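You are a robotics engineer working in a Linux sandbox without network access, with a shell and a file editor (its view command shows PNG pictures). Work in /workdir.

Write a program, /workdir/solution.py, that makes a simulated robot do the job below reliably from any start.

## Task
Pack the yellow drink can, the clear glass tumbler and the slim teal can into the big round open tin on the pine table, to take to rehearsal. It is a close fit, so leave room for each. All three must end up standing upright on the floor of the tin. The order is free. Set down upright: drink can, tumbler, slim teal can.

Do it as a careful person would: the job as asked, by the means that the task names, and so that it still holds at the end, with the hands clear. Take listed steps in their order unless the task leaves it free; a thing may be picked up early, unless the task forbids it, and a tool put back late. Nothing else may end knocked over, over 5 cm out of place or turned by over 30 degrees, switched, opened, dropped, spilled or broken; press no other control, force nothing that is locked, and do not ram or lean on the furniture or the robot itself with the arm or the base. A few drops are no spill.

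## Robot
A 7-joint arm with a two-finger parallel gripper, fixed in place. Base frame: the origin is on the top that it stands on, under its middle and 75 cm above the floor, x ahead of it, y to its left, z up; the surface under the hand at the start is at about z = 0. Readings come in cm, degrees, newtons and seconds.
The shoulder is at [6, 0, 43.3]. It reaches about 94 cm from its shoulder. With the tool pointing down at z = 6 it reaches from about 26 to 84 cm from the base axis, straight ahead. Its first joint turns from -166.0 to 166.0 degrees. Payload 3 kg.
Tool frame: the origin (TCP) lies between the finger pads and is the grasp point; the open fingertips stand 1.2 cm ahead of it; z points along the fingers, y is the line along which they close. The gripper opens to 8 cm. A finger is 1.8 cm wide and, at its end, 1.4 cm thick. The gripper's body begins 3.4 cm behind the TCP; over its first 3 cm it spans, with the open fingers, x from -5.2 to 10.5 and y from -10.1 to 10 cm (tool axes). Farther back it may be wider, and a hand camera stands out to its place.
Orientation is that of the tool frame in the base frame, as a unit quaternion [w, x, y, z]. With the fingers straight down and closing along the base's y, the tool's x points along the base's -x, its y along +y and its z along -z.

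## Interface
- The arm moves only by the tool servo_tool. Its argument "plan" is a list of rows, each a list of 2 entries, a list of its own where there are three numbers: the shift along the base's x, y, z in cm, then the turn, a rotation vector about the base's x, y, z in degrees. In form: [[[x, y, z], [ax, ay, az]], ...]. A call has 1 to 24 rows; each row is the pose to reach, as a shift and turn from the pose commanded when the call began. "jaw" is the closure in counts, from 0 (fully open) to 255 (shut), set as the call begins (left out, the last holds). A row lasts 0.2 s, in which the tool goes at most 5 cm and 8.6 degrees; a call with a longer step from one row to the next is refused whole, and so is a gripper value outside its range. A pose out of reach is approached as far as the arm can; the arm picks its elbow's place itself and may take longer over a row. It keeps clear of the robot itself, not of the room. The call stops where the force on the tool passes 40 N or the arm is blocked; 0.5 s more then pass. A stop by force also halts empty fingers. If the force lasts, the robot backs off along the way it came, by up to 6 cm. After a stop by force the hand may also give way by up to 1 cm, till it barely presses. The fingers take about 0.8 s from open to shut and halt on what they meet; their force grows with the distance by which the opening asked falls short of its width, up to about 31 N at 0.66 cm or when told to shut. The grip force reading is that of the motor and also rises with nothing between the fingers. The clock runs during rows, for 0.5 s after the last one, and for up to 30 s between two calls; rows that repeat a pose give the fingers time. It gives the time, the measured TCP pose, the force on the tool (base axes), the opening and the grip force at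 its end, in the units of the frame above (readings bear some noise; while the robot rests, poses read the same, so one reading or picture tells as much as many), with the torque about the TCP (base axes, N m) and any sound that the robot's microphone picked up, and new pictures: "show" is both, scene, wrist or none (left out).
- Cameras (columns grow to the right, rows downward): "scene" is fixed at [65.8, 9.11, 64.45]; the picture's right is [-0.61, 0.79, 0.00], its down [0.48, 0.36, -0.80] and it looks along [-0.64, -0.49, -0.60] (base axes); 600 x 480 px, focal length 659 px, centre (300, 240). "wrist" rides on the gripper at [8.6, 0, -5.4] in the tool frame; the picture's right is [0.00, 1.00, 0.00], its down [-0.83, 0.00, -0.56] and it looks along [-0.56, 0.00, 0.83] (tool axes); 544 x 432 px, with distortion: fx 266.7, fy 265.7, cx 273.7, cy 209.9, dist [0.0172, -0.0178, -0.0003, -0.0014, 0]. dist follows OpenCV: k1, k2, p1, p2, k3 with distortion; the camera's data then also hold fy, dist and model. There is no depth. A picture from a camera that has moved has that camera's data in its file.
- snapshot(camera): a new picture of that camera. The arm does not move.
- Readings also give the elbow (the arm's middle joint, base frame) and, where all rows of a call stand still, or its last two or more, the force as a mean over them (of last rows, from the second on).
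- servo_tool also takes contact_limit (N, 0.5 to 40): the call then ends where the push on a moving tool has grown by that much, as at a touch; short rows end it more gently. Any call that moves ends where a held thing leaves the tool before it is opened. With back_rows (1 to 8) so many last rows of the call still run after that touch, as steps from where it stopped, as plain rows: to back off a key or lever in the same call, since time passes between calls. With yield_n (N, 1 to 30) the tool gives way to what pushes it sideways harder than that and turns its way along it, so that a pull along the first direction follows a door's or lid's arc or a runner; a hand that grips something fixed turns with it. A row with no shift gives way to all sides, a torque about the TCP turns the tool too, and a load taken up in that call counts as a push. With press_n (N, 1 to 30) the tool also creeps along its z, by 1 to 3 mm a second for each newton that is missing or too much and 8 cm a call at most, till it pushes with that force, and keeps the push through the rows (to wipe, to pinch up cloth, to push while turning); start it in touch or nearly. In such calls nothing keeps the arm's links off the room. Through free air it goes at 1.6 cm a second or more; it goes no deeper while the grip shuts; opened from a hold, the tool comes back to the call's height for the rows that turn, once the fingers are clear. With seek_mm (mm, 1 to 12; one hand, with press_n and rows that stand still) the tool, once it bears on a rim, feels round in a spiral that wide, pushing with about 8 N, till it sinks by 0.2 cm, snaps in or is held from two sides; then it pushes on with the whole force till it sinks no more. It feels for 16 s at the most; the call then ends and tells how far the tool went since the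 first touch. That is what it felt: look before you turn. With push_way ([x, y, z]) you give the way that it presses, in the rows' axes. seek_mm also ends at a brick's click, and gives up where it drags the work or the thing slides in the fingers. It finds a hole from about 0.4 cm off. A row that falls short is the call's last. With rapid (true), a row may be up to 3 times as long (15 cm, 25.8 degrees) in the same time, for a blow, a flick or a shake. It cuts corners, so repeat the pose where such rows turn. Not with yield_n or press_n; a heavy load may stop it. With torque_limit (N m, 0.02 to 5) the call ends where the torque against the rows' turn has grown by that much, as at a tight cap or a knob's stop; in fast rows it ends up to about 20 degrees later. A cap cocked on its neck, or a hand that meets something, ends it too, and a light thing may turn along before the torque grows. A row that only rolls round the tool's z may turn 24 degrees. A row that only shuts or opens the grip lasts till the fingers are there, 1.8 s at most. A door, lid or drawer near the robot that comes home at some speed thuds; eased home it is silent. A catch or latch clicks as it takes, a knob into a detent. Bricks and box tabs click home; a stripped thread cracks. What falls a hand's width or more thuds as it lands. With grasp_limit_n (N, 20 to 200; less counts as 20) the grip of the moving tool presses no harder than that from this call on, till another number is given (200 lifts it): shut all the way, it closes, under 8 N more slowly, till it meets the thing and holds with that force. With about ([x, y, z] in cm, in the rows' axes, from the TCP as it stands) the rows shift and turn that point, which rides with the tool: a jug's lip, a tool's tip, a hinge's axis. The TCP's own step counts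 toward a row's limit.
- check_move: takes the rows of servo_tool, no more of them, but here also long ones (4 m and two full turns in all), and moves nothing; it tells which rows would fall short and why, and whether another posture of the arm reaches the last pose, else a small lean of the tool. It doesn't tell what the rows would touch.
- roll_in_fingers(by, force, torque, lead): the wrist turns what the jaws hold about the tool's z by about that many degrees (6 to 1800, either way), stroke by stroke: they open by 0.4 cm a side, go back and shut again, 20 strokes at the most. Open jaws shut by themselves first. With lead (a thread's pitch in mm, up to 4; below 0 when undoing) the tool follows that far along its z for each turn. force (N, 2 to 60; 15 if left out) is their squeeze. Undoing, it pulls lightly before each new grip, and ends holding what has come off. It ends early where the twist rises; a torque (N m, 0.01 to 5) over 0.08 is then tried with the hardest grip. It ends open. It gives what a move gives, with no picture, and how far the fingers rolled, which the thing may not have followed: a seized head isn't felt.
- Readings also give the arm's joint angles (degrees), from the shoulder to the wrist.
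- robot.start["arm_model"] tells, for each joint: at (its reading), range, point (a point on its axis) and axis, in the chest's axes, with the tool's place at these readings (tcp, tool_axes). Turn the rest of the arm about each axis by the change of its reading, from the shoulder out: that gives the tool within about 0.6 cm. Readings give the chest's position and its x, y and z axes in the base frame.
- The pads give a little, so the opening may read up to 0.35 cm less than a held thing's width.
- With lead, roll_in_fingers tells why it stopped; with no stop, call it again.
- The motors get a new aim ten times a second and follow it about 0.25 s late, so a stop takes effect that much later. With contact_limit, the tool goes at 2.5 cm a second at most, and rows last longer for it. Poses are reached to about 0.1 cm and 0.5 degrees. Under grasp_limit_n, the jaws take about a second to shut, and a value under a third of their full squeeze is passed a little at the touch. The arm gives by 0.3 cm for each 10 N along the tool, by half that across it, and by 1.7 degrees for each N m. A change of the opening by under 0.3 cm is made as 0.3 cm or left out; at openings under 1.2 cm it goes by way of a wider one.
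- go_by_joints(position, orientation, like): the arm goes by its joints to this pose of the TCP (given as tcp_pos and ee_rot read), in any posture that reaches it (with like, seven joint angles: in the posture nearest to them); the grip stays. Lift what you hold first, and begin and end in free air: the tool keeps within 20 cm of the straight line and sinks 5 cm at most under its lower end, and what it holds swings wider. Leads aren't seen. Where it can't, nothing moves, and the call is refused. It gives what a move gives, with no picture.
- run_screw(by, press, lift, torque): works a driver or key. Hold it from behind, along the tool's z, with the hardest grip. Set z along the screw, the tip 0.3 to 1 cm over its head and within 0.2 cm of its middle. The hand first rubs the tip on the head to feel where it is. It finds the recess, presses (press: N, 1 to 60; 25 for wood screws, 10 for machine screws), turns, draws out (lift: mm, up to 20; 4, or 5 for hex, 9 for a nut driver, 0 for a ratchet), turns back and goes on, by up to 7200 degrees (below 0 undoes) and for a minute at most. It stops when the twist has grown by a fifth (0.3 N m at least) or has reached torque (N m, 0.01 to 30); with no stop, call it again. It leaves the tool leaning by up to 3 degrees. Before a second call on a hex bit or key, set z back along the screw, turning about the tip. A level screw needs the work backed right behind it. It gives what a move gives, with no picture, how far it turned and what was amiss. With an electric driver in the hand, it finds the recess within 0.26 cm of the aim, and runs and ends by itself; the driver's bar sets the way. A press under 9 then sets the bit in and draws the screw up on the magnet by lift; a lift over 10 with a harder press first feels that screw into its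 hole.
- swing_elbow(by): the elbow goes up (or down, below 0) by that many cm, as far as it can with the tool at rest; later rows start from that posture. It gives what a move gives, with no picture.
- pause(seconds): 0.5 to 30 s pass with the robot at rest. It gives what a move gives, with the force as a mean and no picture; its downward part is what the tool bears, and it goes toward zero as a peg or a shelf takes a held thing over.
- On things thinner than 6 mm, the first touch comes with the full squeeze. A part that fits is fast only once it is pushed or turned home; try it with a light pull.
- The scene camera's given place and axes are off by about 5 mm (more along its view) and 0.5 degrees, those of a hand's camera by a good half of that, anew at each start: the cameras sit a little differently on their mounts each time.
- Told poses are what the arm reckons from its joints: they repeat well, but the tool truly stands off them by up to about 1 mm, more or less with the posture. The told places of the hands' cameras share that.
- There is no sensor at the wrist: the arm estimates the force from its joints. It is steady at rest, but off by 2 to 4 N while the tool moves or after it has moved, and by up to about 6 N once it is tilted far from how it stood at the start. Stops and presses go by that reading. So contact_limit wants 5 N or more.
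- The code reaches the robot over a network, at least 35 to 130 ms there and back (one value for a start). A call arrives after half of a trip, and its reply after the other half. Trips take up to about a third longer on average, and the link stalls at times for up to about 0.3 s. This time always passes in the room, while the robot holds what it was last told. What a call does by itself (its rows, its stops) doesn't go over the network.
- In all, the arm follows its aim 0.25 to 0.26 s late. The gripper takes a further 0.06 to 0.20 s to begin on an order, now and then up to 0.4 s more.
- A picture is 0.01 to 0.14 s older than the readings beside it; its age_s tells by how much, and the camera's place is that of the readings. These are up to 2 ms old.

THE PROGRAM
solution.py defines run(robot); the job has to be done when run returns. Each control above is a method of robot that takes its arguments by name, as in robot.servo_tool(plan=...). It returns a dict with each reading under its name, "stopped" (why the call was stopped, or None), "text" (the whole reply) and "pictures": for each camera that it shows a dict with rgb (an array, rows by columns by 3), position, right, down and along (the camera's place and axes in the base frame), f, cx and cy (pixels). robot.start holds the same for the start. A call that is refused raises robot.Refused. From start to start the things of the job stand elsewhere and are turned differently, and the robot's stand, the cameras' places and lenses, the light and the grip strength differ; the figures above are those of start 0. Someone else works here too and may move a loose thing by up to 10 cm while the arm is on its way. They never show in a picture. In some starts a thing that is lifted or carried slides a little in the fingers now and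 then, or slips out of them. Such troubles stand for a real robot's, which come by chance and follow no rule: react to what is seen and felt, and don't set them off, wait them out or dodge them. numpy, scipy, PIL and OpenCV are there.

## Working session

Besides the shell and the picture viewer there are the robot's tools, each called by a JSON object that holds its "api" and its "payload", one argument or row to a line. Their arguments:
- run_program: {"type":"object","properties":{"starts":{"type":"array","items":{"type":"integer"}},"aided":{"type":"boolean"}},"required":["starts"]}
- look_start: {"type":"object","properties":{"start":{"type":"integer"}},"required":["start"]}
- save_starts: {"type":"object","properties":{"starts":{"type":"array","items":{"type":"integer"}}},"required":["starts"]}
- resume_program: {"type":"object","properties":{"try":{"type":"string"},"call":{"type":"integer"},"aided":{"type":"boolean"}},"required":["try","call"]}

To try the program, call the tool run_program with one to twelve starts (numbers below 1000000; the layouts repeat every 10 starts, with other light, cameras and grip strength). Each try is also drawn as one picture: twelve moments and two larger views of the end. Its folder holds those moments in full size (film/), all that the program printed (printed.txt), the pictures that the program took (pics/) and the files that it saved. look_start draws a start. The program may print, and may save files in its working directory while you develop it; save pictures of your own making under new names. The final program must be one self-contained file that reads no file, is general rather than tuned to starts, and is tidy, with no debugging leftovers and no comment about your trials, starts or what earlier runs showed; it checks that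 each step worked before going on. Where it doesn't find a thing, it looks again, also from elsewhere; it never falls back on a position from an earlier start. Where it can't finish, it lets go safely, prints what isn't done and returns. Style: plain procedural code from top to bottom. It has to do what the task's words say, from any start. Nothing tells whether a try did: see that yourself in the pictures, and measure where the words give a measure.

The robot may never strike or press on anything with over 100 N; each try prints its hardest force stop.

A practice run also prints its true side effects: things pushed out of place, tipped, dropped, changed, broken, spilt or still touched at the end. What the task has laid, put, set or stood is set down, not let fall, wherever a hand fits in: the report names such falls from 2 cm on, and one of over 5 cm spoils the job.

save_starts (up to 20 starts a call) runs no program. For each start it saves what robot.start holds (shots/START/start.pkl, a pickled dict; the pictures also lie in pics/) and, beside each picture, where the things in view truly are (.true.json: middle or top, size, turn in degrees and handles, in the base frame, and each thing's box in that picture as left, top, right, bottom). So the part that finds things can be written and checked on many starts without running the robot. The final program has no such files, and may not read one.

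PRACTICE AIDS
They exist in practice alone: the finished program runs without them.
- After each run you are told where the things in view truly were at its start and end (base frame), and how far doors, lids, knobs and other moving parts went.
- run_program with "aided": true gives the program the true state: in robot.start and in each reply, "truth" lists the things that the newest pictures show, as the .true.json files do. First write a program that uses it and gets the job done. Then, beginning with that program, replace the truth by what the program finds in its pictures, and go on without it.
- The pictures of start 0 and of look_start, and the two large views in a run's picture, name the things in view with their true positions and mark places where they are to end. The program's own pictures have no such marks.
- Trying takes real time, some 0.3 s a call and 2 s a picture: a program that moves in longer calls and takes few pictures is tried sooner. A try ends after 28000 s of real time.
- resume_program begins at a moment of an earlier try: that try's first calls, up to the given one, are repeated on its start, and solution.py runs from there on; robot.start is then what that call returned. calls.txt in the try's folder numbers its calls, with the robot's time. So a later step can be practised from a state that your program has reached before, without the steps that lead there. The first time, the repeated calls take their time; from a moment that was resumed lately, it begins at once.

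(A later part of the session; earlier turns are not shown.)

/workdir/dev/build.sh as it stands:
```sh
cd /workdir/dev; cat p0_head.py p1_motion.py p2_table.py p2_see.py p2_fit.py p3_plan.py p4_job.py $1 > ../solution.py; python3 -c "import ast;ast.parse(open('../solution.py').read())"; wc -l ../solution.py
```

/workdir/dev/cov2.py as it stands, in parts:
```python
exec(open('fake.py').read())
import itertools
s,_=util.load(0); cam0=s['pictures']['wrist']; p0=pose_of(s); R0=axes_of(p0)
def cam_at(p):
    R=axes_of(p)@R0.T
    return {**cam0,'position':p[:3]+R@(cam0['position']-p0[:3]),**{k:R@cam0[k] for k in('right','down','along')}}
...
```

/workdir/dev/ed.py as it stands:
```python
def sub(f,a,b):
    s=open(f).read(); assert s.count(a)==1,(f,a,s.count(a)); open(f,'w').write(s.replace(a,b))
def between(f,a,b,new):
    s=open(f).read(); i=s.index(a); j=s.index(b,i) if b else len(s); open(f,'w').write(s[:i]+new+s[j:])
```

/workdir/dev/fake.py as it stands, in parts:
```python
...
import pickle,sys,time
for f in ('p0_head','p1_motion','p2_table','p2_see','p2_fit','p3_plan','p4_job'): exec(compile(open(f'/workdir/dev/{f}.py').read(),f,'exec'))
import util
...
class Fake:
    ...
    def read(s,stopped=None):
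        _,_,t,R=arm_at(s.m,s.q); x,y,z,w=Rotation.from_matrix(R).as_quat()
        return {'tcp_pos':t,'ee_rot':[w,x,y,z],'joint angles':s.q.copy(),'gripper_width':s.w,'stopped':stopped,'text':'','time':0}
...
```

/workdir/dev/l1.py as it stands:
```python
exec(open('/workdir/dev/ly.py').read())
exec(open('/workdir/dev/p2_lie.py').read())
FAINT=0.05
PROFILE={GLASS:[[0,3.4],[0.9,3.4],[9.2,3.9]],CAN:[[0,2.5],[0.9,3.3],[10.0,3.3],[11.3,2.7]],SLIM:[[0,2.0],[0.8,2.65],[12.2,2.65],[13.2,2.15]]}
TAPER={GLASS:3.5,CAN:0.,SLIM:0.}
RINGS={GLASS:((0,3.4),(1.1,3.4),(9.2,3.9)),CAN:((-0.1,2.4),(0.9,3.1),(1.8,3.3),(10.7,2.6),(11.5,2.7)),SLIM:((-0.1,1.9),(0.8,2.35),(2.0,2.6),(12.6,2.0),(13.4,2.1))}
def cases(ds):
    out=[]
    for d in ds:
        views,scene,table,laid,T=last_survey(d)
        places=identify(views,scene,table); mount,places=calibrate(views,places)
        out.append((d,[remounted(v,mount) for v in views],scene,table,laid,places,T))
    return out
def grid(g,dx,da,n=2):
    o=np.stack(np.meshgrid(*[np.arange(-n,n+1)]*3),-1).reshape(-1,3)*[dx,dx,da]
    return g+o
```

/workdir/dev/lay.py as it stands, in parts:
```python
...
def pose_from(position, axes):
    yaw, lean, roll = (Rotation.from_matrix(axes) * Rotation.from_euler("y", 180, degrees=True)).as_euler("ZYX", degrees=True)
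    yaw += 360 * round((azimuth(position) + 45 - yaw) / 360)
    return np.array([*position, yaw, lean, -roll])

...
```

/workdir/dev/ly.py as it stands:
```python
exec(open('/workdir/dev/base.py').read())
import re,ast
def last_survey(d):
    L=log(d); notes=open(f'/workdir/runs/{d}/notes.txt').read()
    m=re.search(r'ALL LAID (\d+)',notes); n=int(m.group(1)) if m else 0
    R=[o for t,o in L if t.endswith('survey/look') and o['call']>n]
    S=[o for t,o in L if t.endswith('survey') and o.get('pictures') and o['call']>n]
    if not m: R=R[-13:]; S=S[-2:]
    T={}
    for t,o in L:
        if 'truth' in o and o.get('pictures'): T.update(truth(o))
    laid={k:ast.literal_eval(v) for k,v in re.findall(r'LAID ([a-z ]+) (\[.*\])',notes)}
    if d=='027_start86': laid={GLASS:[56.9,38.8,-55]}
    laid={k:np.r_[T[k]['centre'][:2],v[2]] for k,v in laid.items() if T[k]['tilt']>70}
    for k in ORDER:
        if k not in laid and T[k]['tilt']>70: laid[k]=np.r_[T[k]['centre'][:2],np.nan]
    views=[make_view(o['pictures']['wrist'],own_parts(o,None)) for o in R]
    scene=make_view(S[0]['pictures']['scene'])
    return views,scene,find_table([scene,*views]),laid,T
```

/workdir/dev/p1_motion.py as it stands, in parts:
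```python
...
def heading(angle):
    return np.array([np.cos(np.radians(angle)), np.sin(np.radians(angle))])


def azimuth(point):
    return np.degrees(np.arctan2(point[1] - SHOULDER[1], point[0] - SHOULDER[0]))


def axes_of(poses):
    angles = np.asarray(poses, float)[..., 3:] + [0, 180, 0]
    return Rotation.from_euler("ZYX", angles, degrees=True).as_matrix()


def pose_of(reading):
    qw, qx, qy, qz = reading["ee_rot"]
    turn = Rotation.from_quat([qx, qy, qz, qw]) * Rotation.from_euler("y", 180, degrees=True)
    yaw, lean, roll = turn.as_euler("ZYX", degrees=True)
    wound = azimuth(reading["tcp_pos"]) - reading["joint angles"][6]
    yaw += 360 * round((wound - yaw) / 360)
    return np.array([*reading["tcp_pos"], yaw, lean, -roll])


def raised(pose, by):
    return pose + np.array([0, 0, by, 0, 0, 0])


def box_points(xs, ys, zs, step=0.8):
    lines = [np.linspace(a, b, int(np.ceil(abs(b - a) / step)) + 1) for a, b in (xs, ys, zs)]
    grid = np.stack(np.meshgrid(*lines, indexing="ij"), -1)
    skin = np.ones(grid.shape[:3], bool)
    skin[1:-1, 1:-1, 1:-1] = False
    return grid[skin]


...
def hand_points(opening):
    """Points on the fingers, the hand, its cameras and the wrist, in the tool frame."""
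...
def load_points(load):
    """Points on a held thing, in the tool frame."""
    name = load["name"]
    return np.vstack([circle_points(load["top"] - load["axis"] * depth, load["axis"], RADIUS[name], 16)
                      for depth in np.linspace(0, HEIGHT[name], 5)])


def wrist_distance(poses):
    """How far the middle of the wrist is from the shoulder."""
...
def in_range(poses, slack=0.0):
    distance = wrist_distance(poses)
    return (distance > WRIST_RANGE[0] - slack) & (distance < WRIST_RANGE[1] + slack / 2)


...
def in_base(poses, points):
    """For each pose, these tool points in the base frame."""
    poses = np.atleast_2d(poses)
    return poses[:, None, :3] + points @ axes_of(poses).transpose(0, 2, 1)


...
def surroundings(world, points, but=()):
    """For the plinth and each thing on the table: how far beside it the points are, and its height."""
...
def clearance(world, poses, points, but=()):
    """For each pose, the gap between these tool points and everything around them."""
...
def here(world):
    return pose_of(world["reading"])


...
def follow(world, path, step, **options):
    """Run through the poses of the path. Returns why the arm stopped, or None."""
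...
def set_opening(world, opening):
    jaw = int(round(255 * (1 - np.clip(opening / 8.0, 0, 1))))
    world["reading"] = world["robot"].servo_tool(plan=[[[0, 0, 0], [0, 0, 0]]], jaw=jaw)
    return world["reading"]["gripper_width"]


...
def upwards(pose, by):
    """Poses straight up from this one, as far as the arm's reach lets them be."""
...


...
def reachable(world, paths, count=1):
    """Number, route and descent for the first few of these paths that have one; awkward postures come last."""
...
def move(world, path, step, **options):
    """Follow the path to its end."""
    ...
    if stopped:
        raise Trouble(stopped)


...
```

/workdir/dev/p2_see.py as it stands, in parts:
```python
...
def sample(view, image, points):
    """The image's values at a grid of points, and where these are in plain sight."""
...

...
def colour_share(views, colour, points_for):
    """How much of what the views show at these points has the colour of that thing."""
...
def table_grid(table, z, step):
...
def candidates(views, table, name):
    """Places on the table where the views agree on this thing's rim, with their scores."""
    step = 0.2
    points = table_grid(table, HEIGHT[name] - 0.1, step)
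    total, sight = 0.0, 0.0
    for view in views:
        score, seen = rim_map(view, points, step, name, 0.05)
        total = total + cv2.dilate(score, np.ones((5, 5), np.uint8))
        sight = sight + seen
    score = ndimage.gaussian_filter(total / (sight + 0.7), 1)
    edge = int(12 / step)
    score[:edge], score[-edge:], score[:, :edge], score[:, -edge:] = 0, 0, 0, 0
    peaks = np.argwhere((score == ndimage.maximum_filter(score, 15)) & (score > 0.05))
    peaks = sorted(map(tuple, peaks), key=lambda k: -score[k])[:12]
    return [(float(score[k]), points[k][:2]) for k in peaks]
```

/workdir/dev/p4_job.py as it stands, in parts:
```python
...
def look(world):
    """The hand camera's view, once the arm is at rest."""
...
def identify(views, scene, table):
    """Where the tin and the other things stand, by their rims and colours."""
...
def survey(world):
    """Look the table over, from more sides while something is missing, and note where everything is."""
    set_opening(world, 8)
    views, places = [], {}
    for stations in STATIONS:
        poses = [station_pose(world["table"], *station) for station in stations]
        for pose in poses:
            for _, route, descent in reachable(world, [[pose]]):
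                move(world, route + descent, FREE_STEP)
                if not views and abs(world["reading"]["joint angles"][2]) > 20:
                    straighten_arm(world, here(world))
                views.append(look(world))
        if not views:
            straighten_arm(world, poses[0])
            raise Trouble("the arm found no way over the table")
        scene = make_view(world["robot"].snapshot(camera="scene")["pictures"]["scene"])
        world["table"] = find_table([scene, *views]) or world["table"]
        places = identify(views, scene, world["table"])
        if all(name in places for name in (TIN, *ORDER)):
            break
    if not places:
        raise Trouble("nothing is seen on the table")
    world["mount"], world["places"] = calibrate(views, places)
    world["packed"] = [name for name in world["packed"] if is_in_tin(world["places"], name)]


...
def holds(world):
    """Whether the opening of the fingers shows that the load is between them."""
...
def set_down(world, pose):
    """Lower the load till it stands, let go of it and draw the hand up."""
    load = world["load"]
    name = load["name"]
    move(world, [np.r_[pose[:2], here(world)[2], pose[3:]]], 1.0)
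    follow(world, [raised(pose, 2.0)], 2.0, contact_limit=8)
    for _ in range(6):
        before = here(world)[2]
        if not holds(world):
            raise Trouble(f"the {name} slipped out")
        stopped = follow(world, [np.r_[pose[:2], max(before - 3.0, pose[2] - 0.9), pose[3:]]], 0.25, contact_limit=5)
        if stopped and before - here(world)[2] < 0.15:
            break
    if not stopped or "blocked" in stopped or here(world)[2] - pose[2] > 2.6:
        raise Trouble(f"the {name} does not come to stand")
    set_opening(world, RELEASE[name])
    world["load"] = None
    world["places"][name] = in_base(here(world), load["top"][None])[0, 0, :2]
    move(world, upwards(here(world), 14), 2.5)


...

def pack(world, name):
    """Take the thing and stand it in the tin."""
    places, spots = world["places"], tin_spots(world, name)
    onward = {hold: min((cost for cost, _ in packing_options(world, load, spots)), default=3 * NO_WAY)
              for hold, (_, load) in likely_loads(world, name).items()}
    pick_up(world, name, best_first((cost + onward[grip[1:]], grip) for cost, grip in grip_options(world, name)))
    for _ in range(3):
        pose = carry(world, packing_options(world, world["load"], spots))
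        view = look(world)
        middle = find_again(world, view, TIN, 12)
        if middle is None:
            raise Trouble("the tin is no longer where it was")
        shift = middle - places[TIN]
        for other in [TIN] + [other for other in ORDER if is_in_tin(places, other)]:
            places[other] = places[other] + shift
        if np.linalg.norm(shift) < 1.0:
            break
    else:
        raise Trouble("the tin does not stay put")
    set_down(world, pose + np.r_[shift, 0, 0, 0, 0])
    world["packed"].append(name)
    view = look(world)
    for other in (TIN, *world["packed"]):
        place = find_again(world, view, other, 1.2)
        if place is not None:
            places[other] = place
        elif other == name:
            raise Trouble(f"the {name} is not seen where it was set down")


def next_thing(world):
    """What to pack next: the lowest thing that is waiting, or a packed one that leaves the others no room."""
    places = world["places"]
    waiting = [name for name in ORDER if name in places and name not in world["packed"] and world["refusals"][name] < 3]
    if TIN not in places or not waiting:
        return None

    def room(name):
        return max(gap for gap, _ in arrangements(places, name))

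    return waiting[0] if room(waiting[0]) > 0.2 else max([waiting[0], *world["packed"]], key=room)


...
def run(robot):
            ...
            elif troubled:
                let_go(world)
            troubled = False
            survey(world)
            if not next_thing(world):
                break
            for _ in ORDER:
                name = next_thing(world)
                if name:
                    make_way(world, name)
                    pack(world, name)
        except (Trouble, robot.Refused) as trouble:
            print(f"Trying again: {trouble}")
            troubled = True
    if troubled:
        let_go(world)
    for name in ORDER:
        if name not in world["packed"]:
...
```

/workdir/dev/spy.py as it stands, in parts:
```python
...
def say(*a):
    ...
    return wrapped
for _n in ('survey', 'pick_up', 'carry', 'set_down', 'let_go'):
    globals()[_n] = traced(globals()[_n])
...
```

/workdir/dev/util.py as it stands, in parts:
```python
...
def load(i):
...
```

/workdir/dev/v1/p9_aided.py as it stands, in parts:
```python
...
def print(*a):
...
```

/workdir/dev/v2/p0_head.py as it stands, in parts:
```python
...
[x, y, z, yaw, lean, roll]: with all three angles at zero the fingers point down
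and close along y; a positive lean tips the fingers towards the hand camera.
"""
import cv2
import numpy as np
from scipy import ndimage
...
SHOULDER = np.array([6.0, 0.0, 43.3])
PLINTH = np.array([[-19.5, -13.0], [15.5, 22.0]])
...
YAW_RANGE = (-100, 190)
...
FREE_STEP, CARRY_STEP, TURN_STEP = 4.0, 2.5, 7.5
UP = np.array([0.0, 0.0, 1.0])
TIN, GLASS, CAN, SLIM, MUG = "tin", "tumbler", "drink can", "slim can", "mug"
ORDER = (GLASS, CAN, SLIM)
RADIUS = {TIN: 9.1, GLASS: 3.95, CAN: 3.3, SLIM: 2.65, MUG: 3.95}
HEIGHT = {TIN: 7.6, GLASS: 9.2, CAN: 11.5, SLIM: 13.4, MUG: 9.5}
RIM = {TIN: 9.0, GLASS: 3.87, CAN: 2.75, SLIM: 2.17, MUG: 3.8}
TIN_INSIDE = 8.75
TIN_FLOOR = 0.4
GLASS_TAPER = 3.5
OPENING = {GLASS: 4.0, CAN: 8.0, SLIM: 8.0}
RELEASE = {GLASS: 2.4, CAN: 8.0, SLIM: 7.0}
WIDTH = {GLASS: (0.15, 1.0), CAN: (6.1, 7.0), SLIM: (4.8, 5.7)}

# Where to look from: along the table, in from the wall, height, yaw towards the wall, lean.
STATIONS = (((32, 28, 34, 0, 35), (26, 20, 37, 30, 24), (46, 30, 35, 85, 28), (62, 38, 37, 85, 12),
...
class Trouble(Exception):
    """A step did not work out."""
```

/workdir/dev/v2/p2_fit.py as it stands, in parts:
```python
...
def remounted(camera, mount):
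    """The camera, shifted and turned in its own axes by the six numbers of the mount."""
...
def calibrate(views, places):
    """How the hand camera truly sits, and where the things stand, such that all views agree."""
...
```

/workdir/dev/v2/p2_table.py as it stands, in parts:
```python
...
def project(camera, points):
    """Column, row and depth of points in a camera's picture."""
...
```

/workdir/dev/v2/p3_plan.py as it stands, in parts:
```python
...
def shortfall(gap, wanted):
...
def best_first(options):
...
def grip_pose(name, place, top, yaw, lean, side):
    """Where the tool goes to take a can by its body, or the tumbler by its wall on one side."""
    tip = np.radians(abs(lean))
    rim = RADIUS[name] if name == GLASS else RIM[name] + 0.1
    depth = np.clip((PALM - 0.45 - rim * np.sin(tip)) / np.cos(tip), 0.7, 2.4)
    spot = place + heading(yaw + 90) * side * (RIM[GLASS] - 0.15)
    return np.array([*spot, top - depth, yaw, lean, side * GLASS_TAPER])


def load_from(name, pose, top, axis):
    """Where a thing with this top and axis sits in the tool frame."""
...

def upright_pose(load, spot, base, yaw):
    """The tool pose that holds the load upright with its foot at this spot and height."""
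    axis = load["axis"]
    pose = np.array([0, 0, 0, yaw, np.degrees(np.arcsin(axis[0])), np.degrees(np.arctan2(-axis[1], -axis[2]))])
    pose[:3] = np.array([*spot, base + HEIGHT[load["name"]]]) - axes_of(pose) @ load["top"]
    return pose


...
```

```bash
cd /workdir/dev; cat > p2_lie.py <<'E'
def lying_axis(name, bearings):
    """The way from foot to top of a thing that lies on its side, and the height of its middle."""
    slope = np.radians(TAPER[name])
    x, y = heading(bearings) * np.cos(slope)
    return np.stack([x, y, np.full_like(x, np.sin(slope))], -1), RADIUS[name] - np.tan(slope) * HEIGHT[name] / 2


def outline(view, name, lies, count):
    """For each lie (x, y, bearing of the top): points on the lines of the thing that show as edges in the view."""
    across, along = np.radians(np.linspace(-70, 70, count)), np.linspace(1.2, HEIGHT[name] - 1.5, count)
    width = RADIUS[name] - np.tan(np.radians(TAPER[name])) * (HEIGHT[name] - along)
    lines = [[along, side * width, np.full(count, 0.3)] for side in (1, -1)]
    lines += [[np.full(count, z), radius * np.sin(across), radius * np.cos(across)] for z, radius in RINGS[name]]
    lines = np.transpose(lines, (0, 2, 1)) - [HEIGHT[name] / 2, 0, 0]
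    axis, height = lying_axis(name, lies[:, 2])
    middle = np.column_stack([lies[:, :2], np.full(len(lies), height)])
    side = np.cross(axis, view["position"] - middle)
    side /= np.linalg.norm(side, axis=1, keepdims=True)
    return middle[:, None, None] + lines @ np.stack([axis, side, np.cross(side, axis)], 1)[:, None]


def outline_scores(views, name, lies, blur, count):
    """For each lie: how well edges in the views trace the thing's outline."""
    total, sight = np.zeros(len(lies)), np.zeros(len(lies))
    for view in views:
        gx, gy = (cv2.Sobel(view["log"], cv2.CV_32F, k, 1 - k, scale=1 / 8) for k in (1, 0))
        c, s, energy = [cv2.GaussianBlur(a.mean(-1), (0, 0), 0.6) for a in (gy**2 - gx**2, -2 * gx * gy, gx**2 + gy**2)]
        edges = np.dstack([c, s]) / (energy[..., None] + 0.04**2)
        edges = cv2.GaussianBlur(edges, (0, 0), blur) - 0.7 * cv2.GaussianBlur(edges, (0, 0), 3 * blur + 2)
        for part in np.array_split(np.arange(len(lies)), 1 + len(lies) // 4000):
            points = outline(view, name, lies[part], count)
            u, v, _ = project(view, points)
            slant = 2 * np.arctan2(np.gradient(v, axis=-1), np.gradient(u, axis=-1)).reshape(len(part), -1)
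            found, seen = sample(view, edges, points.reshape(len(part), -1, 3))
            total[part] += np.mean(seen * (found[..., 0] * np.cos(slant) + found[..., 1] * np.sin(slant)), 1)
            sight[part] += seen.mean(1)
    return total / (sight + len(views) / 8)


def fit_lie(views, name, lies):
    """The best lie near any of these, with its score."""
    steps = np.mgrid[-1:2, -1:2, -1:2].reshape(3, -1).T
    for shift, blur in ((0.6, 1.6), (0.4, 1.0), (0.25, 0.5), (0.1, 0.4)):
        tried = lies[:, None] + steps * shift * np.array([1, 1, 10])
        scores = outline_scores(views, name, tried.reshape(-1, 3), blur, 10).reshape(len(lies), -1)
        lies = tried[np.arange(len(lies)), scores.argmax(1)]
    return lies[scores.max(1).argmax()], scores.max()


def find_lying(world, views, name):
    """How this thing lies on its side on a free part of the table; None if it doesn't."""
    spots = table_grid(world["table"], 0.0, 1.0)[12:-12, 12:-12].reshape(-1, 3)
    free = np.min([aside for aside, _ in surroundings(world, spots)], axis=0) > RADIUS[name] - 1.0
    if TIN in world["places"]:
        free &= np.linalg.norm(spots[:, :2] - world["places"][TIN], axis=1) > RADIUS[TIN]
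    lies = np.vstack([spots[free] + bearing * UP for bearing in range(0, 180, 15)])
    lies = lies[np.argsort(-outline_scores(views, name, lies, 2.5, 4))[:80]]
    lie, score = fit_lie(views, name, np.vstack([lies, lies + 180 * UP]))
    col = name != GLASS and colour_share(views, name, lambda view: outline(view, name, lie[None], 10)[0, 3:6])
    return lie, score, col
E
cat > l5.py <<'E'
exec(open('/workdir/dev/l1.py').read())
import time
C=pickle.load(open('/tmp/cases.pkl','rb'))
for d,views,scene,table,laid,places,T in C[int(sys.argv[1])::2]:
    places={k:v for k,v in places.items() if np.linalg.norm(v-SHOULDER[:2])>10}
    W={'table':table,'places':places,'lying':{}}
    for name in (CAN,SLIM,GLASS):
        t=time.time()
        lie,score,col=find_lying(W,views[:8],name)
        s=''
        if name in laid:
            e=lie-laid[name]; e[2]=(e[2]+180)%360-180
            s='err %s'%e.round(1); W['lying'][name]=laid[name]
            l2,s2,c2=find_lying(W,views[:8],name); s+='  next %.2f %.2f'%(s2,c2)
        print(d,name,'LIES' if name in laid else 'none','%.2f col %.2f'%(score,col),s,'%.1fs'%(time.time()-t),flush=True)
E
export OMP_NUM_THREADS=1; (python3 l5.py 0 > /tmp/o0 & python3 l5.py 1 > /tmp/o1; wait); cat /tmp/o0 /tmp/o1 | sort -k2,2
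```

```text
027_start86 drink can none 0.15 col 0.00  4.1s
030_start100 drink can LIES 0.32 col 0.56 err [-0.  -0.  -0.9]  next 0.15 0.00 8.6s
030_start101 drink can none 0.15 col 0.00  4.2s
030_start102 drink can LIES 0.30 col 0.56 err [-0.   0.  -0.1]  next 0.14 0.00 8.2s
030_start103 drink can none 0.16 col 0.00  4.2s
031_start104 drink can LIES 0.29 col 0.66 err [0. 0. 0.]  next 0.16 0.00 8.7s
031_start105 drink can LIES 0.27 col 0.70 err [ 0.  -0.  -0.5]  next 0.17 0.00 8.2s
031_start106 drink can LIES 0.28 col 0.58 err [-0.  -0.1 -1. ]  next 0.15 0.00 8.1s
031_start107 drink can LIES 0.29 col 0.54 err [-0.1  0.1  0.4]  next 0.15 0.00 8.5s
031_start108 drink can LIES 0.29 col 0.59 err [-0.1  0.2 -0.1]  next 0.15 0.00 8.6s
031_start109 drink can none 0.15 col 0.00  4.1s
031_start110 drink can LIES 0.32 col 0.48 err [-0.1  0.   0.5]  next 0.16 0.00 8.6s
031_start112 drink can LIES 0.33 col 0.70 err [ 0.1  0.  -0.4]  next 0.13 0.00 8.0s
031_start114 drink can none 0.16 col 0.00  4.3s
031_start116 drink can LIES 0.28 col 0.48 err [ 0.  -0.1  1.3]  next 0.14 0.00 8.1s
027_start86 slim can none 0.16 col 0.00  4.2s
030_start100 slim can LIES 0.33 col 0.35 err [-0.  -0.   0.6]  next 0.15 0.00 8.7s
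030_start101 slim can none 0.16 col 0.00  4.2s
030_start102 slim can LIES 0.34 col 0.56 err [ 0.  -0.1  0. ]  next 0.15 0.00 7.9s
030_start103 slim can LIES 0.35 col 0.48 err [ 0.  -0.   0.6]  next 0.17 0.00 8.4s
031_start104 slim can LIES 0.33 col 0.52 err [-0.   0.1 -0.1]  next 0.16 0.00 8.8s
031_start105 slim can LIES 0.33 col 0.45 err [-0.  -0.   1.8]  next 0.15 0.00 8.0s
031_start106 slim can none 0.15 col 0.00  4.0s
031_start107 slim can LIES 0.26 col 0.47 err [-0.   0.1  0.5]  next 0.16 0.00 8.6s
031_start108 slim can LIES 0.30 col 0.52 err [ 0.  -0.2  0.2]  next 0.15 0.00 8.6s
031_start109 slim can LIES 0.30 col 0.53 err [-0.1  0.   0.4]  next 0.15 0.00 8.4s
031_start110 slim can LIES 0.33 col 0.52 err [ 0.  -0.  -0.4]  next 0.16 0.00 8.7s
031_start112 slim can LIES 0.31 col 0.36 err [ 0.   0.1 -0.4]  next 0.14 0.00 8.0s
031_start114 slim can LIES 0.34 col 0.55 err [ 0.1 -0.1  0.6]  next 0.17 0.00 8.1s
031_start116 slim can LIES 0.31 col 0.40 err [-0.   0.1 -0.7]  next 0.15 0.00 8.1s
027_start86 tumbler LIES 0.28 col 0.00 err [-0.1 -0.  -0.5]  next 0.17 0.00 5.9s
030_start100 tumbler LIES 0.23 col 0.00 err [-0.   0.   0.4]  next 0.16 0.00 6.2s
030_start101 tumbler LIES 0.30 col 0.00 err [ 0.  -0.1  1.2]  next 0.17 0.00 6.3s
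030_start102 tumbler LIES 0.27 col 0.00 err [-0.1 -0.1 -0.2]  next 0.15 0.00 5.8s
030_start103 tumbler none 0.17 col 0.00  3.2s
031_start104 tumbler LIES 0.25 col 0.00 err [ 0.1 -0.  -0.9]  next 0.16 0.00 6.3s
031_start105 tumbler LIES 0.28 col 0.00 err [ 0.  -0.  -0.7]  next 0.15 0.00 6.0s
031_start106 tumbler none 0.16 col 0.00  3.0s
031_start107 tumbler LIES 0.21 col 0.00 err [-0.1 -0.2 -0.2]  next 0.16 0.00 6.3s
031_start108 tumbler LIES 0.22 col 0.00 err [-0.1  0.  -0.3]  next 0.17 0.00 6.4s
031_start109 tumbler LIES 0.17 col 0.00 err [-46.3   4.8  56.5]  next 0.17 0.00 6.5s
031_start110 tumbler none 0.16 col 0.00  3.1s
031_start112 tumbler LIES 0.32 col 0.00 err [-0.  -0.1  0.1]  next 0.15 0.00 5.8s
031_start114 tumbler LIES 0.23 col 0.00 err [0.  0.2 0.1]  next 0.17 0.00 6.3s
031_start116 tumbler none 0.15 col 0.00  3.1s
```

```bash
cd /workdir/dev; python3 - <<'E'
from ed import *
sub('p2_lie.py','total, sight = np.zeros(len(lies)), np.zeros(len(lies))','total, sight = np.zeros((2, len(lies), 2 + len(RINGS[name])))')
sub('p2_lie.py','''            slant = 2 * np.arctan2(np.gradient(v, axis=-1), np.gradient(u, axis=-1)).reshape(len(part), -1)
            found, seen = sample(view, edges, points.reshape(len(part), -1, 3))
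            total[part] += np.mean(seen * (found[..., 0] * np.cos(slant) + found[..., 1] * np.sin(slant)), 1)
            sight[part] += seen.mean(1)
    return total / (sight + len(views) / 8)
''','''            slant = 2 * np.arctan2(np.gradient(v, axis=-1), np.gradient(u, axis=-1))
            found, seen = sample(view, edges, points.reshape(len(part), -1, 3))
            found, seen = found.reshape(*u.shape, 2), seen.reshape(u.shape)
            total[part] += np.mean(seen * (found[..., 0] * np.cos(slant) + found[..., 1] * np.sin(slant)), -1)
            sight[part] += seen.mean(-1)
    scores = total / (sight + len(views) / 8)
    return scores.mean(1) - 0.6 * scores.std(1)
''')
sub('l5.py',"s,'%.1fs'","s,lie.round(0),'%.1fs'")
E
export OMP_NUM_THREADS=1; (python3 l5.py 0 > /tmp/o0 & python3 l5.py 1 > /tmp/o1; wait); cat /tmp/o0 /tmp/o1 | sort -k2,2 | cut -c1-125
```

```text
027_start86 drink can none 0.10 col 0.00  [ 20. -13. 172.] 4.1s
030_start100 drink can LIES 0.30 col 0.56 err [-0.   0.  -0.9]  next 0.09 0.00 [ 35. -59.   6.] 8.3s
030_start101 drink can none 0.10 col 0.00  [96. 54. 74.] 4.3s
030_start102 drink can LIES 0.29 col 0.56 err [-0.   0.  -0.1]  next 0.12 0.00 [34. 20. 79.] 8.1s
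030_start103 drink can none 0.09 col 0.00  [ 55.  45. 166.] 4.4s
031_start104 drink can LIES 0.26 col 0.67 err [ 0.   0.  -0.5]  next 0.11 0.00 [38. 38. 68.] 8.4s
031_start105 drink can LIES 0.24 col 0.70 err [ 0.1  0.  -0.5]  next 0.11 0.01 [ 60.  14. 104.] 8.1s
031_start106 drink can LIES 0.24 col 0.58 err [-0.1 -0.1 -1.5]  next 0.10 0.00 [ 64.  36. 109.] 8.1s
031_start107 drink can LIES 0.26 col 0.53 err [-0.1  0.1  0.4]  next 0.10 0.00 [ 29.  33. 126.] 8.3s
031_start108 drink can LIES 0.26 col 0.59 err [-0.1  0.3 -0.6]  next 0.13 0.00 [ 43.  44. 126.] 8.5s
031_start109 drink can none 0.08 col 0.00  [ -9. -23.  80.] 4.3s
031_start110 drink can LIES 0.30 col 0.48 err [-0.1 -0.   0.5]  next 0.09 0.00 [ 20. -22. 344.] 8.5s
031_start112 drink can LIES 0.29 col 0.70 err [ 0.1  0.  -0.9]  next 0.09 0.00 [ 49.  46. 154.] 8.1s
031_start114 drink can none 0.11 col 0.00  [ 43.   6. 130.] 4.4s
031_start116 drink can LIES 0.25 col 0.48 err [ 0.  -0.1  1.3]  next 0.10 0.00 [ 29.  27. 102.] 8.7s
027_start86 slim can none 0.10 col 0.00  [ 19. -13. 136.] 4.2s
030_start100 slim can LIES 0.31 col 0.39 err [-0.1 -0.1  0.6]  next 0.10 0.00 [ 21. -21.   0.] 8.5s
030_start101 slim can none 0.12 col 0.00  [ 20. -16.   1.] 4.2s
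030_start102 slim can LIES 0.30 col 0.56 err [ 0. -0.  0.]  next 0.11 0.00 [ 47.  41. 168.] 7.8s
030_start103 slim can LIES 0.31 col 0.48 err [ 0.  -0.   0.6]  next 0.10 0.00 [ 54.  44. 161.] 8.8s
031_start104 slim can LIES 0.29 col 0.52 err [-0.   0.1 -0.6]  next 0.12 0.00 [ 47.  46. 115.] 8.6s
031_start105 slim can LIES 0.30 col 0.45 err [-0.  -0.   1.8]  next 0.10 0.00 [ 40.  29. 148.] 8.2s
031_start106 slim can none 0.10 col 0.00  [ 19. -14. 152.] 4.0s
031_start107 slim can LIES 0.21 col 0.48 err [-0.   0.1  0.5]  next 0.11 0.00 [ 32.  42. 182.] 8.4s
031_start108 slim can LIES 0.27 col 0.52 err [ 0.  -0.2  0.2]  next 0.13 0.00 [61. 24. 85.] 8.4s
031_start109 slim can LIES 0.28 col 0.53 err [-0.1  0.   0.4]  next 0.10 0.00 [ 30. -45. 351.] 8.7s
031_start110 slim can LIES 0.27 col 0.54 err [0.  0.1 0.1]  next 0.10 0.00 [ 23. -42. 290.] 8.5s
031_start112 slim can LIES 0.27 col 0.38 err [ 0.1  0.  -0.9]  next 0.10 0.00 [ 30.  25. 116.] 8.2s
031_start114 slim can LIES 0.31 col 0.57 err [ 0.1 -0.   0.6]  next 0.12 0.00 [ 42.   7. 124.] 8.6s
031_start116 slim can LIES 0.27 col 0.40 err [-0.   0.1  0.3]  next 0.09 0.00 [ 36.  38. 121.] 8.5s
027_start86 tumbler LIES 0.27 col 0.00 err [-0.1 -0.  -0.5]  next 0.12 0.00 [ 57.  39. 332.] 6.4s
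030_start100 tumbler LIES 0.21 col 0.00 err [-0.1  0.   0.4]  next 0.13 0.00 [ 39. -43.  44.] 6.5s
030_start101 tumbler LIES 0.28 col 0.00 err [ 0.  -0.1  0.2]  next 0.13 0.00 [ 42.  47. 186.] 6.4s
030_start102 tumbler LIES 0.25 col 0.00 err [-0.1 -0.1 -0.2]  next 0.09 0.00 [53. 28. 85.] 6.0s
030_start103 tumbler none 0.13 col 0.00  [ 26. -16.  90.] 3.4s
031_start104 tumbler LIES 0.22 col 0.00 err [ 0.1  0.  -0.9]  next 0.13 0.00 [ 24.  32. 154.] 6.4s
031_start105 tumbler LIES 0.25 col 0.00 err [-0.1 -0.1  0.3]  next 0.08 0.00 [ 58.  44. 121.] 6.0s
031_start106 tumbler none 0.11 col 0.00  [ 20. -15.  89.] 3.0s
031_start107 tumbler LIES 0.20 col 0.00 err [-0.1 -0.1 -0.2]  next 0.12 0.00 [ 54.  48. 125.] 6.3s
031_start108 tumbler LIES 0.20 col 0.00 err [-0.1  0.2 -1.3]  next 0.12 0.00 [26. 30. 38.] 6.3s
031_start109 tumbler LIES 0.18 col 0.00 err [-0.   0.   2.5]  next 0.12 0.00 [ 35. -28. -14.] 6.4s
031_start110 tumbler none 0.13 col 0.00  [-12. -23.   0.] 3.2s
031_start112 tumbler LIES 0.28 col 0.00 err [-0.  -0.  -0.4]  next 0.09 0.00 [53. 28. 52.] 6.3s
031_start114 tumbler LIES 0.21 col 0.00 err [0.  0.3 0.1]  next 0.13 0.00 [ 40.  35. 215.] 6.4s
031_start116 tumbler none 0.12 col 0.00  [ 19. -15.  88.] 3.3s
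```

```bash
cd /workdir/dev; python3 - <<'E'
from ed import *
sub('p0_head.py','''TIN_INSIDE = 8.75
TIN_FLOOR = 0.4
GLASS_TAPER = 3.5
''','''TIN_INSIDE = 8.75
TIN_FLOOR = 0.4
TAPER = {GLASS: 3.5, CAN: 0.0, SLIM: 0.0}
# Heights and radii of the circles that show on each thing: its foot, its print and its top.
RINGS = {GLASS: ((0.0, 3.4), (1.1, 3.4), (9.2, 3.9)),
         CAN: ((-0.1, 2.4), (0.9, 3.1), (1.8, 3.3), (10.7, 2.6), (11.5, 2.7)),
         SLIM: ((-0.1, 1.9), (0.8, 2.35), (2.0, 2.6), (12.6, 2.0), (13.4, 2.1))}
''')
sub('p0_head.py','''and close along y; a positive lean tips the fingers towards the hand camera.
''','''and close along y; a positive lean tips the fingers towards the hand camera.
A lie is [x, y, bearing of the top] of a thing that has fallen on its side.
''')
between('p1_motion.py','def pose_of(','def raised','''def pose_from(position, turn, near):
    """The pose with this position and rotation whose yaw is closest to the given one."""
    yaw, lean, roll = (turn * Rotation.from_euler("y", 180, degrees=True)).as_euler("ZYX", degrees=True)
    return np.array([*position, yaw + 360 * round((near - yaw) / 360), lean, -roll])


def pose_of(reading):
    qw, qx, qy, qz = reading["ee_rot"]
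    wound = azimuth(reading["tcp_pos"]) - reading["joint angles"][6]
    return pose_from(reading["tcp_pos"], Rotation.from_quat([qx, qy, qz, qw]), wound)


''')
sub('p1_motion.py','''def box_points(''','''def drawn_back(pose, by):
    return pose - np.r_[by * axes_of(pose)[:, 2], 0, 0, 0]


def box_points(''')
sub('p2_see.py','''    edge = int(12 / step)
''','''    score[np.all((points[..., :2] > PLINTH[0]) & (points[..., :2] < PLINTH[1]), axis=-1)] = 0
    edge = int(12 / step)
''')
between('p2_lie.py','def find_lying',None,'''def find_lying(world, views, name):
    """How this thing lies on its side on a free part of the table; None if it doesn't."""
    spots = table_grid(world["table"], 0.0, 1.0)[12:-12, 12:-12].reshape(-1, 3)
    spots = spots[np.min([aside for aside, _ in surroundings(world, spots)], axis=0) > RADIUS[name] - 1.0]
    lies = np.vstack([spots + bearing * UP for bearing in range(0, 180, 15)])
    lies = lies[np.argsort(-outline_scores(views, name, lies, 2.5, 4))[:80]]
    lie, score = fit_lie(views, name, np.vstack([lies, lies + 180 * UP]))
    coloured = name == GLASS or colour_share(views, name, lambda view: outline(view, name, lie[None], 10)[0, 3:6]) > 0.15
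    return lie if score > 0.155 and coloured else None


''')
sub('p2_lie.py','''def lying_axis(name, bearings):
    """The way from foot to top of a thing that lies on its side, and the height of its middle."""
    slope = np.radians(TAPER[name])
    x, y = heading(bearings) * np.cos(slope)
    return np.stack([x, y, np.full_like(x, np.sin(slope))], -1), RADIUS[name] - np.tan(slope) * HEIGHT[name] / 2
''','''def lying_axis(name, lies):
    """For each lie: the thing's middle, and the way from its foot to its top."""
    slope, ones = np.radians(TAPER[name]), np.ones(len(lies))
    return (np.column_stack([lies[:, :2], ones * (RADIUS[name] - np.tan(slope) * HEIGHT[name] / 2)]),
            np.column_stack([heading(lies[:, 2]).T * np.cos(slope), ones * np.sin(slope)]))
''')
sub('p2_lie.py','''    axis, height = lying_axis(name, lies[:, 2])
    middle = np.column_stack([lies[:, :2], np.full(len(lies), height)])
''','''    middle, axis = lying_axis(name, lies)
''')
sub('p2_lie.py','For each lie (x, y, bearing of the top): points','For each lie: points')
sub('p3_plan.py','np.cos(tip), 0.7, 2.4)','np.cos(tip), 0.7 if name == GLASS else 1.5, 2.4)')
sub('p3_plan.py','side * GLASS_TAPER]','side * TAPER[name]]')
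sub('p3_plan.py','''def upright_pose(''','''def righting(name, lie, lean, spin, side, twist):
    """Poses that take a lying thing near its top and raise it about its middle, its foot just off the table."""
    grip = grip_pose(name, np.zeros(2), HEIGHT[name] / 2, spin + 180 * (lean > 0), lean, side)
    heights, radii = np.transpose(RINGS[name])
    poses = []
    for share in np.linspace(0, 1, 7):
        tilt = np.radians(90 - TAPER[name]) * (1 - share)
        turn = Rotation.from_euler("ZY", [np.radians(lie[2] + twist * share**2), tilt])
        z = np.max(radii * np.sin(tilt) + (HEIGHT[name] / 2 - heights) * np.cos(tilt)) + 0.3 + 0.3 * share
        poses.append(pose_from(np.r_[lie[:2], z] + turn.apply(grip[:3]), turn * Rotation.from_matrix(axes_of(grip)),
                               poses[-1][3] if poses else azimuth(lie) + np.mean(YAW_RANGE)))
    return np.array(poses)


def righting_options(world, name):
    """Costs and ways (lean, spin, side, twist) to stand a lying thing up, the best first."""
    lie, hand, found = world["lying"][name], hand_points(OPENING[name]), []
    (middle,), (axis,) = lying_axis(name, lie[None])
    sides, leans = ((1, -1), (-30, -35, -41)) if name == GLASS else ((0,), (-35, -45, -55, -65, 65, 75))
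    for way in itertools.product(leans, (0, -18, 18, -36, 36), sides, (0, -50, 50, -100, 100)):
        poses = righting(name, lie, *way)
        swept = np.vstack([drawn_back(poses[0], 5), poses])
        if not in_range(swept).all():
            continue
        load = load_from(name, poses[0], middle + axis * HEIGHT[name] / 2, axis)
        gap = min(clearance(world, swept, hand, but=[name]).min(), in_base(swept, hand)[..., 2].min() + 0.3)
        if gap > 0.4 and np.diff(np.minimum(clearance(world, poses, load_points(load), but=[name]), 0.5)).min() > -0.3:
            found.append((6 * shortfall(gap, 2.0) ** 2 + abs(way[0] + 42) / 80 + abs(way[1]) / 60 + abs(way[3]) / 80
                          + shortfall(72 - wrist_distance(swept).max(), 4), way))
    return best_first(found)


def upright_pose(''')
sub('p0_head.py','import cv2\n','import itertools\n\nimport cv2\n')
sub('p4_job.py','''    views, places = [], {}
    for stations''','''    views = []
    for stations''')
sub('p4_job.py','''        places = identify(views, scene, world["table"])
        if all(name in places for name in (TIN, *ORDER)):
            break
    if not places:
        raise Trouble("nothing is seen on the table")
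    world["mount"], world["places"] = calibrate(views, places)
''','''        world["mount"], world["places"] = calibrate(views, identify(views, scene, world["table"]))
        world["lying"] = {}
        for name in reversed(ORDER):
            if name not in world["places"]:
                lie = find_lying(world, [remounted(view, world["mount"]) for view in views], name)
                if lie is not None:
                    world["lying"][name] = lie
        if all(name in world["places"] or name in world["lying"] for name in (TIN, *ORDER)):
            break
    if not world["places"]:
        raise Trouble("nothing is seen on the table")
''')
sub('p4_job.py','''    follow(world, [raised(pose, 2.0)], 2.0, contact_limit=8)
''','''    follow(world, [raised(pose, min(here(world)[2] - pose[2], 2.0))], 2.0, contact_limit=8)
''')
sub('p4_job.py','''def pack(world, name):''','''def stand_up(world, name):
    """Take a thing that has fallen on its side and stand it up where it lies."""
    set_opening(world, OPENING[name])
    ways = [way for _, way in righting_options(world, name)[:30]]
    paths = [righting(name, world["lying"][name], *way) for way in ways]
    found = reachable(world, [[drawn_back(path[0], 5), *path, *upwards(path[-1], 8)] for path in paths])
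    if not found:
        world["refusals"][name] += 1
        raise Trouble(f"no way to stand the {name} up")
    number, route, descent = found[0]
    move(world, route + descent, FREE_STEP)
    lie, score = fit_lie([remounted(look(world), world["mount"])], name, world["lying"][name][None])
    say('REFIT', score, (lie - world["lying"][name]).round(1), ways[number], lie.round(1))
    if score < 0.1:
        raise Trouble(f"the {name} no longer lies where it did")
    grip, *path = righting(name, (lie + world["lying"][name]) / 2, *ways[number])
    move(world, [drawn_back(grip, 4), grip], 1.5, contact_limit=8)
    set_opening(world, 0)
    (middle,), (axis,) = lying_axis(name, world["lying"].pop(name)[None])
    world["load"] = load_from(name, here(world), middle + axis * HEIGHT[name] / 2, axis)
    if not holds(world):
        raise Trouble(f"the fingers missed the {name}")
    move(world, path, 1.0)
    set_down(world, raised(path[-1], -0.6))


def pack(world, name):''')
sub('p4_job.py','''    waiting = [name for name in ORDER if name in places and name not in world["packed"] and world["refusals"][name] < 3]
''','''    waiting = [name for name in ORDER if (name in places or name in world["lying"])
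               and name not in world["packed"] and world["refusals"][name] < 3]
''')
sub('p4_job.py','''                if name:
                    make_way''','''                if name in world["lying"]:
                    stand_up(world, name)
                if name:
                    make_way''')
for f in ('build.sh','base.py'):
    s=open(f).read().replace('p2_fit.py p3','p2_fit.py p2_lie.py p3').replace("'p2_fit',","'p2_fit','p2_lie',"); open(f,'w').write(s)
sub('spy.py',"'carry', 'set_down',","'carry', 'stand_up', 'set_down',")
E
tail -3 p2_fit.py; cat fake.py; sh build.sh spy.py; grep -n "ALL LAID" ../runs/03[01]*/notes.txt
```

```text
    return x[:6], dict(zip(names, x[6:].reshape(-1, 2)))


"""kinematic stand-in for planner tests"""
import pickle,sys,time
for f in ('p0_head','p1_motion','p2_table','p2_see','p2_fit','p3_plan','p4_job'): exec(compile(open(f'/workdir/dev/{f}.py').read(),f,'exec'))
import util
np.set_printoptions(suppress=True,linewidth=200)
class Fake:
    class Refused(Exception): pass
    def __init__(s,start):
        s.start=start; s.q=np.array(start['joint angles'],float); s.m=start['arm_model']; s.w=8.; s.hold=None; s.floor=None
    def read(s,stopped=None):
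        _,_,t,R=arm_at(s.m,s.q); x,y,z,w=Rotation.from_matrix(R).as_quat()
        return {'tcp_pos':t,'ee_rot':[w,x,y,z],'joint angles':s.q.copy(),'gripper_width':s.w,'stopped':stopped,'text':'','time':0}
    def check_move(s,plan): return {'text':''}
    def swing_elbow(s,by):
        for _ in range(60):
            P,A,t,R=arm_at(s.m,s.q); J=np.vstack([np.cross(A,t-P).T/100,A.T]); n=np.linalg.svd(J)[2][-1]
            b=max((1,-1,0),key=lambda k:arm_at(s.m,s.q+k*n)[0][3][2]); s.q+=b*n
        return s.read()
    def go_by_joints(s,position,orientation,like):
        p=np.array(position); A=Rotation.from_quat([*orientation[1:],orientation[0]]).as_matrix(); q0=s.q.copy(); s.q=np.array(like,float)
        for _ in range(60):
            P,V,t,R=arm_at(s.m,s.q); J=np.vstack([np.cross(V,t-P).T/100,V.T])
            e=np.r_[(p-t)/100,Rotation.from_matrix(A@R.T).as_rotvec()]
            s.q+=.5*np.degrees(J.T@np.linalg.solve(J@J.T+1e-4*np.eye(6),e))
        s.dev=max(np.linalg.norm(arm_at(s.m,q0+(s.q-q0)*u)[2]-p) for u in np.linspace(0,1,11)); print('  gbj',q0.round(),s.q.round(),round(s.dev,1))
        return s.read()
    def servo_tool(s,plan,jaw=None,**k):
        if jaw is not None: s.w=max(8*(1-jaw/255),s.hold or 0)
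        _,_,t0,R0=arm_at(s.m,s.q)
        for sh,ro in plan:
            p=t0+sh; A=Rotation.from_rotvec(ro,degrees=True).as_matrix()@R0
            for _ in range(3):
                P,V,t,R=arm_at(s.m,s.q); J=np.vstack([np.cross(V,t-P).T/100,V.T])
                e=np.r_[(p-t)/100,Rotation.from_matrix(A@R.T).as_rotvec()]
                s.q+=np.degrees(J.T@np.linalg.solve(J@J.T+1e-5*np.eye(6),e))
        return s.read()
NM={'tin of toffees':TIN,'tumbler':GLASS,'drink can':CAN,'slim can':SLIM,'mug':MUG}
def world_for(i):
    s,t=util.load(i); r=Fake(s)
    w={'robot':r,'reading':s,'model':s['arm_model'],'places':{},'packed':[],'load':None,'lying':{},'table':find_table(s['pictures'].values())}
    return w,{NM[k]:np.array(v['centre'][:2]) for k,v in t.items() if k in NM}
def tour(w,stations):
    miss=[]
    for k,(distance,back,z,yaw,lean) in enumerate(stations):
        table=w['table']; yaw+=azimuth(SHOULDER[:2]+table['along'])
        f=find_route(w,np.array([*table_spot(table,distance,back),z,yaw,lean,0]))
        if f: move(w,f[0]+f[1],4.)
        else: miss.append(k)
        if f and len(miss)==k: straighten_arm(w)
    return miss
1200 ../solution.py
../runs/030_start100/notes.txt:17:ALL LAID 90
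../runs/030_start101/notes.txt:21:ALL LAID 156
../runs/030_start102/notes.txt:19:ALL LAID 87
../runs/030_start103/notes.txt:14:ALL LAID 81
../runs/031_start104/notes.txt:18:ALL LAID 91
../runs/031_start105/notes.txt:17:ALL LAID 87
../runs/031_start106/notes.txt:22:ALL LAID 139
../runs/031_start107/notes.txt:25:ALL LAID 132
../runs/031_start108/notes.txt:18:ALL LAID 90
../runs/031_start109/notes.txt:22:ALL LAID 129
../runs/031_start110/notes.txt:19:ALL LAID 103
../runs/031_start112/notes.txt:20:ALL LAID 91
../runs/031_start114/notes.txt:19:ALL LAID 122
../runs/031_start116/notes.txt:19:ALL LAID 102
```

{"api": "resume_program", "payload": {
  "try": "031_start104",
  "call": 91,
  "aided": true
}}

```text
start 104: the program ran to its end; ended at 513 s after 223 calls; force stops 0; side effects: soda can tipped; picture: runs/032_start104/film.png
truly, at the start (base frame, cm): drink can middle [46.9, 54.0, 5.8], turned -17.0 degrees; cookie tin top [57.1, 30.9, 0.4], turned -166.0 degrees; tumbler middle [55.6, 60.1, 4.6], turned -138.0 degrees; slim can middle [70.4, 45.0, 6.7], turned -41.0 degrees
truly, at the end (base frame, cm): drink can middle [37.7, 37.6, 3.3], turned -21.0 degrees; cookie tin top [57.1, 30.9, 0.4], turned -166.0 degrees; tumbler middle [56.9, 34.6, 5.0], turned 40.0 degrees; slim can middle [52.6, 28.3, 7.1], turned -50.0 degrees
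Trying again: no way to stand the drink can up
Trying again: no way to stand the drink can up
Trying again: no way to stand the drink can up
Not done: the drink can does not stand in the tin.
```

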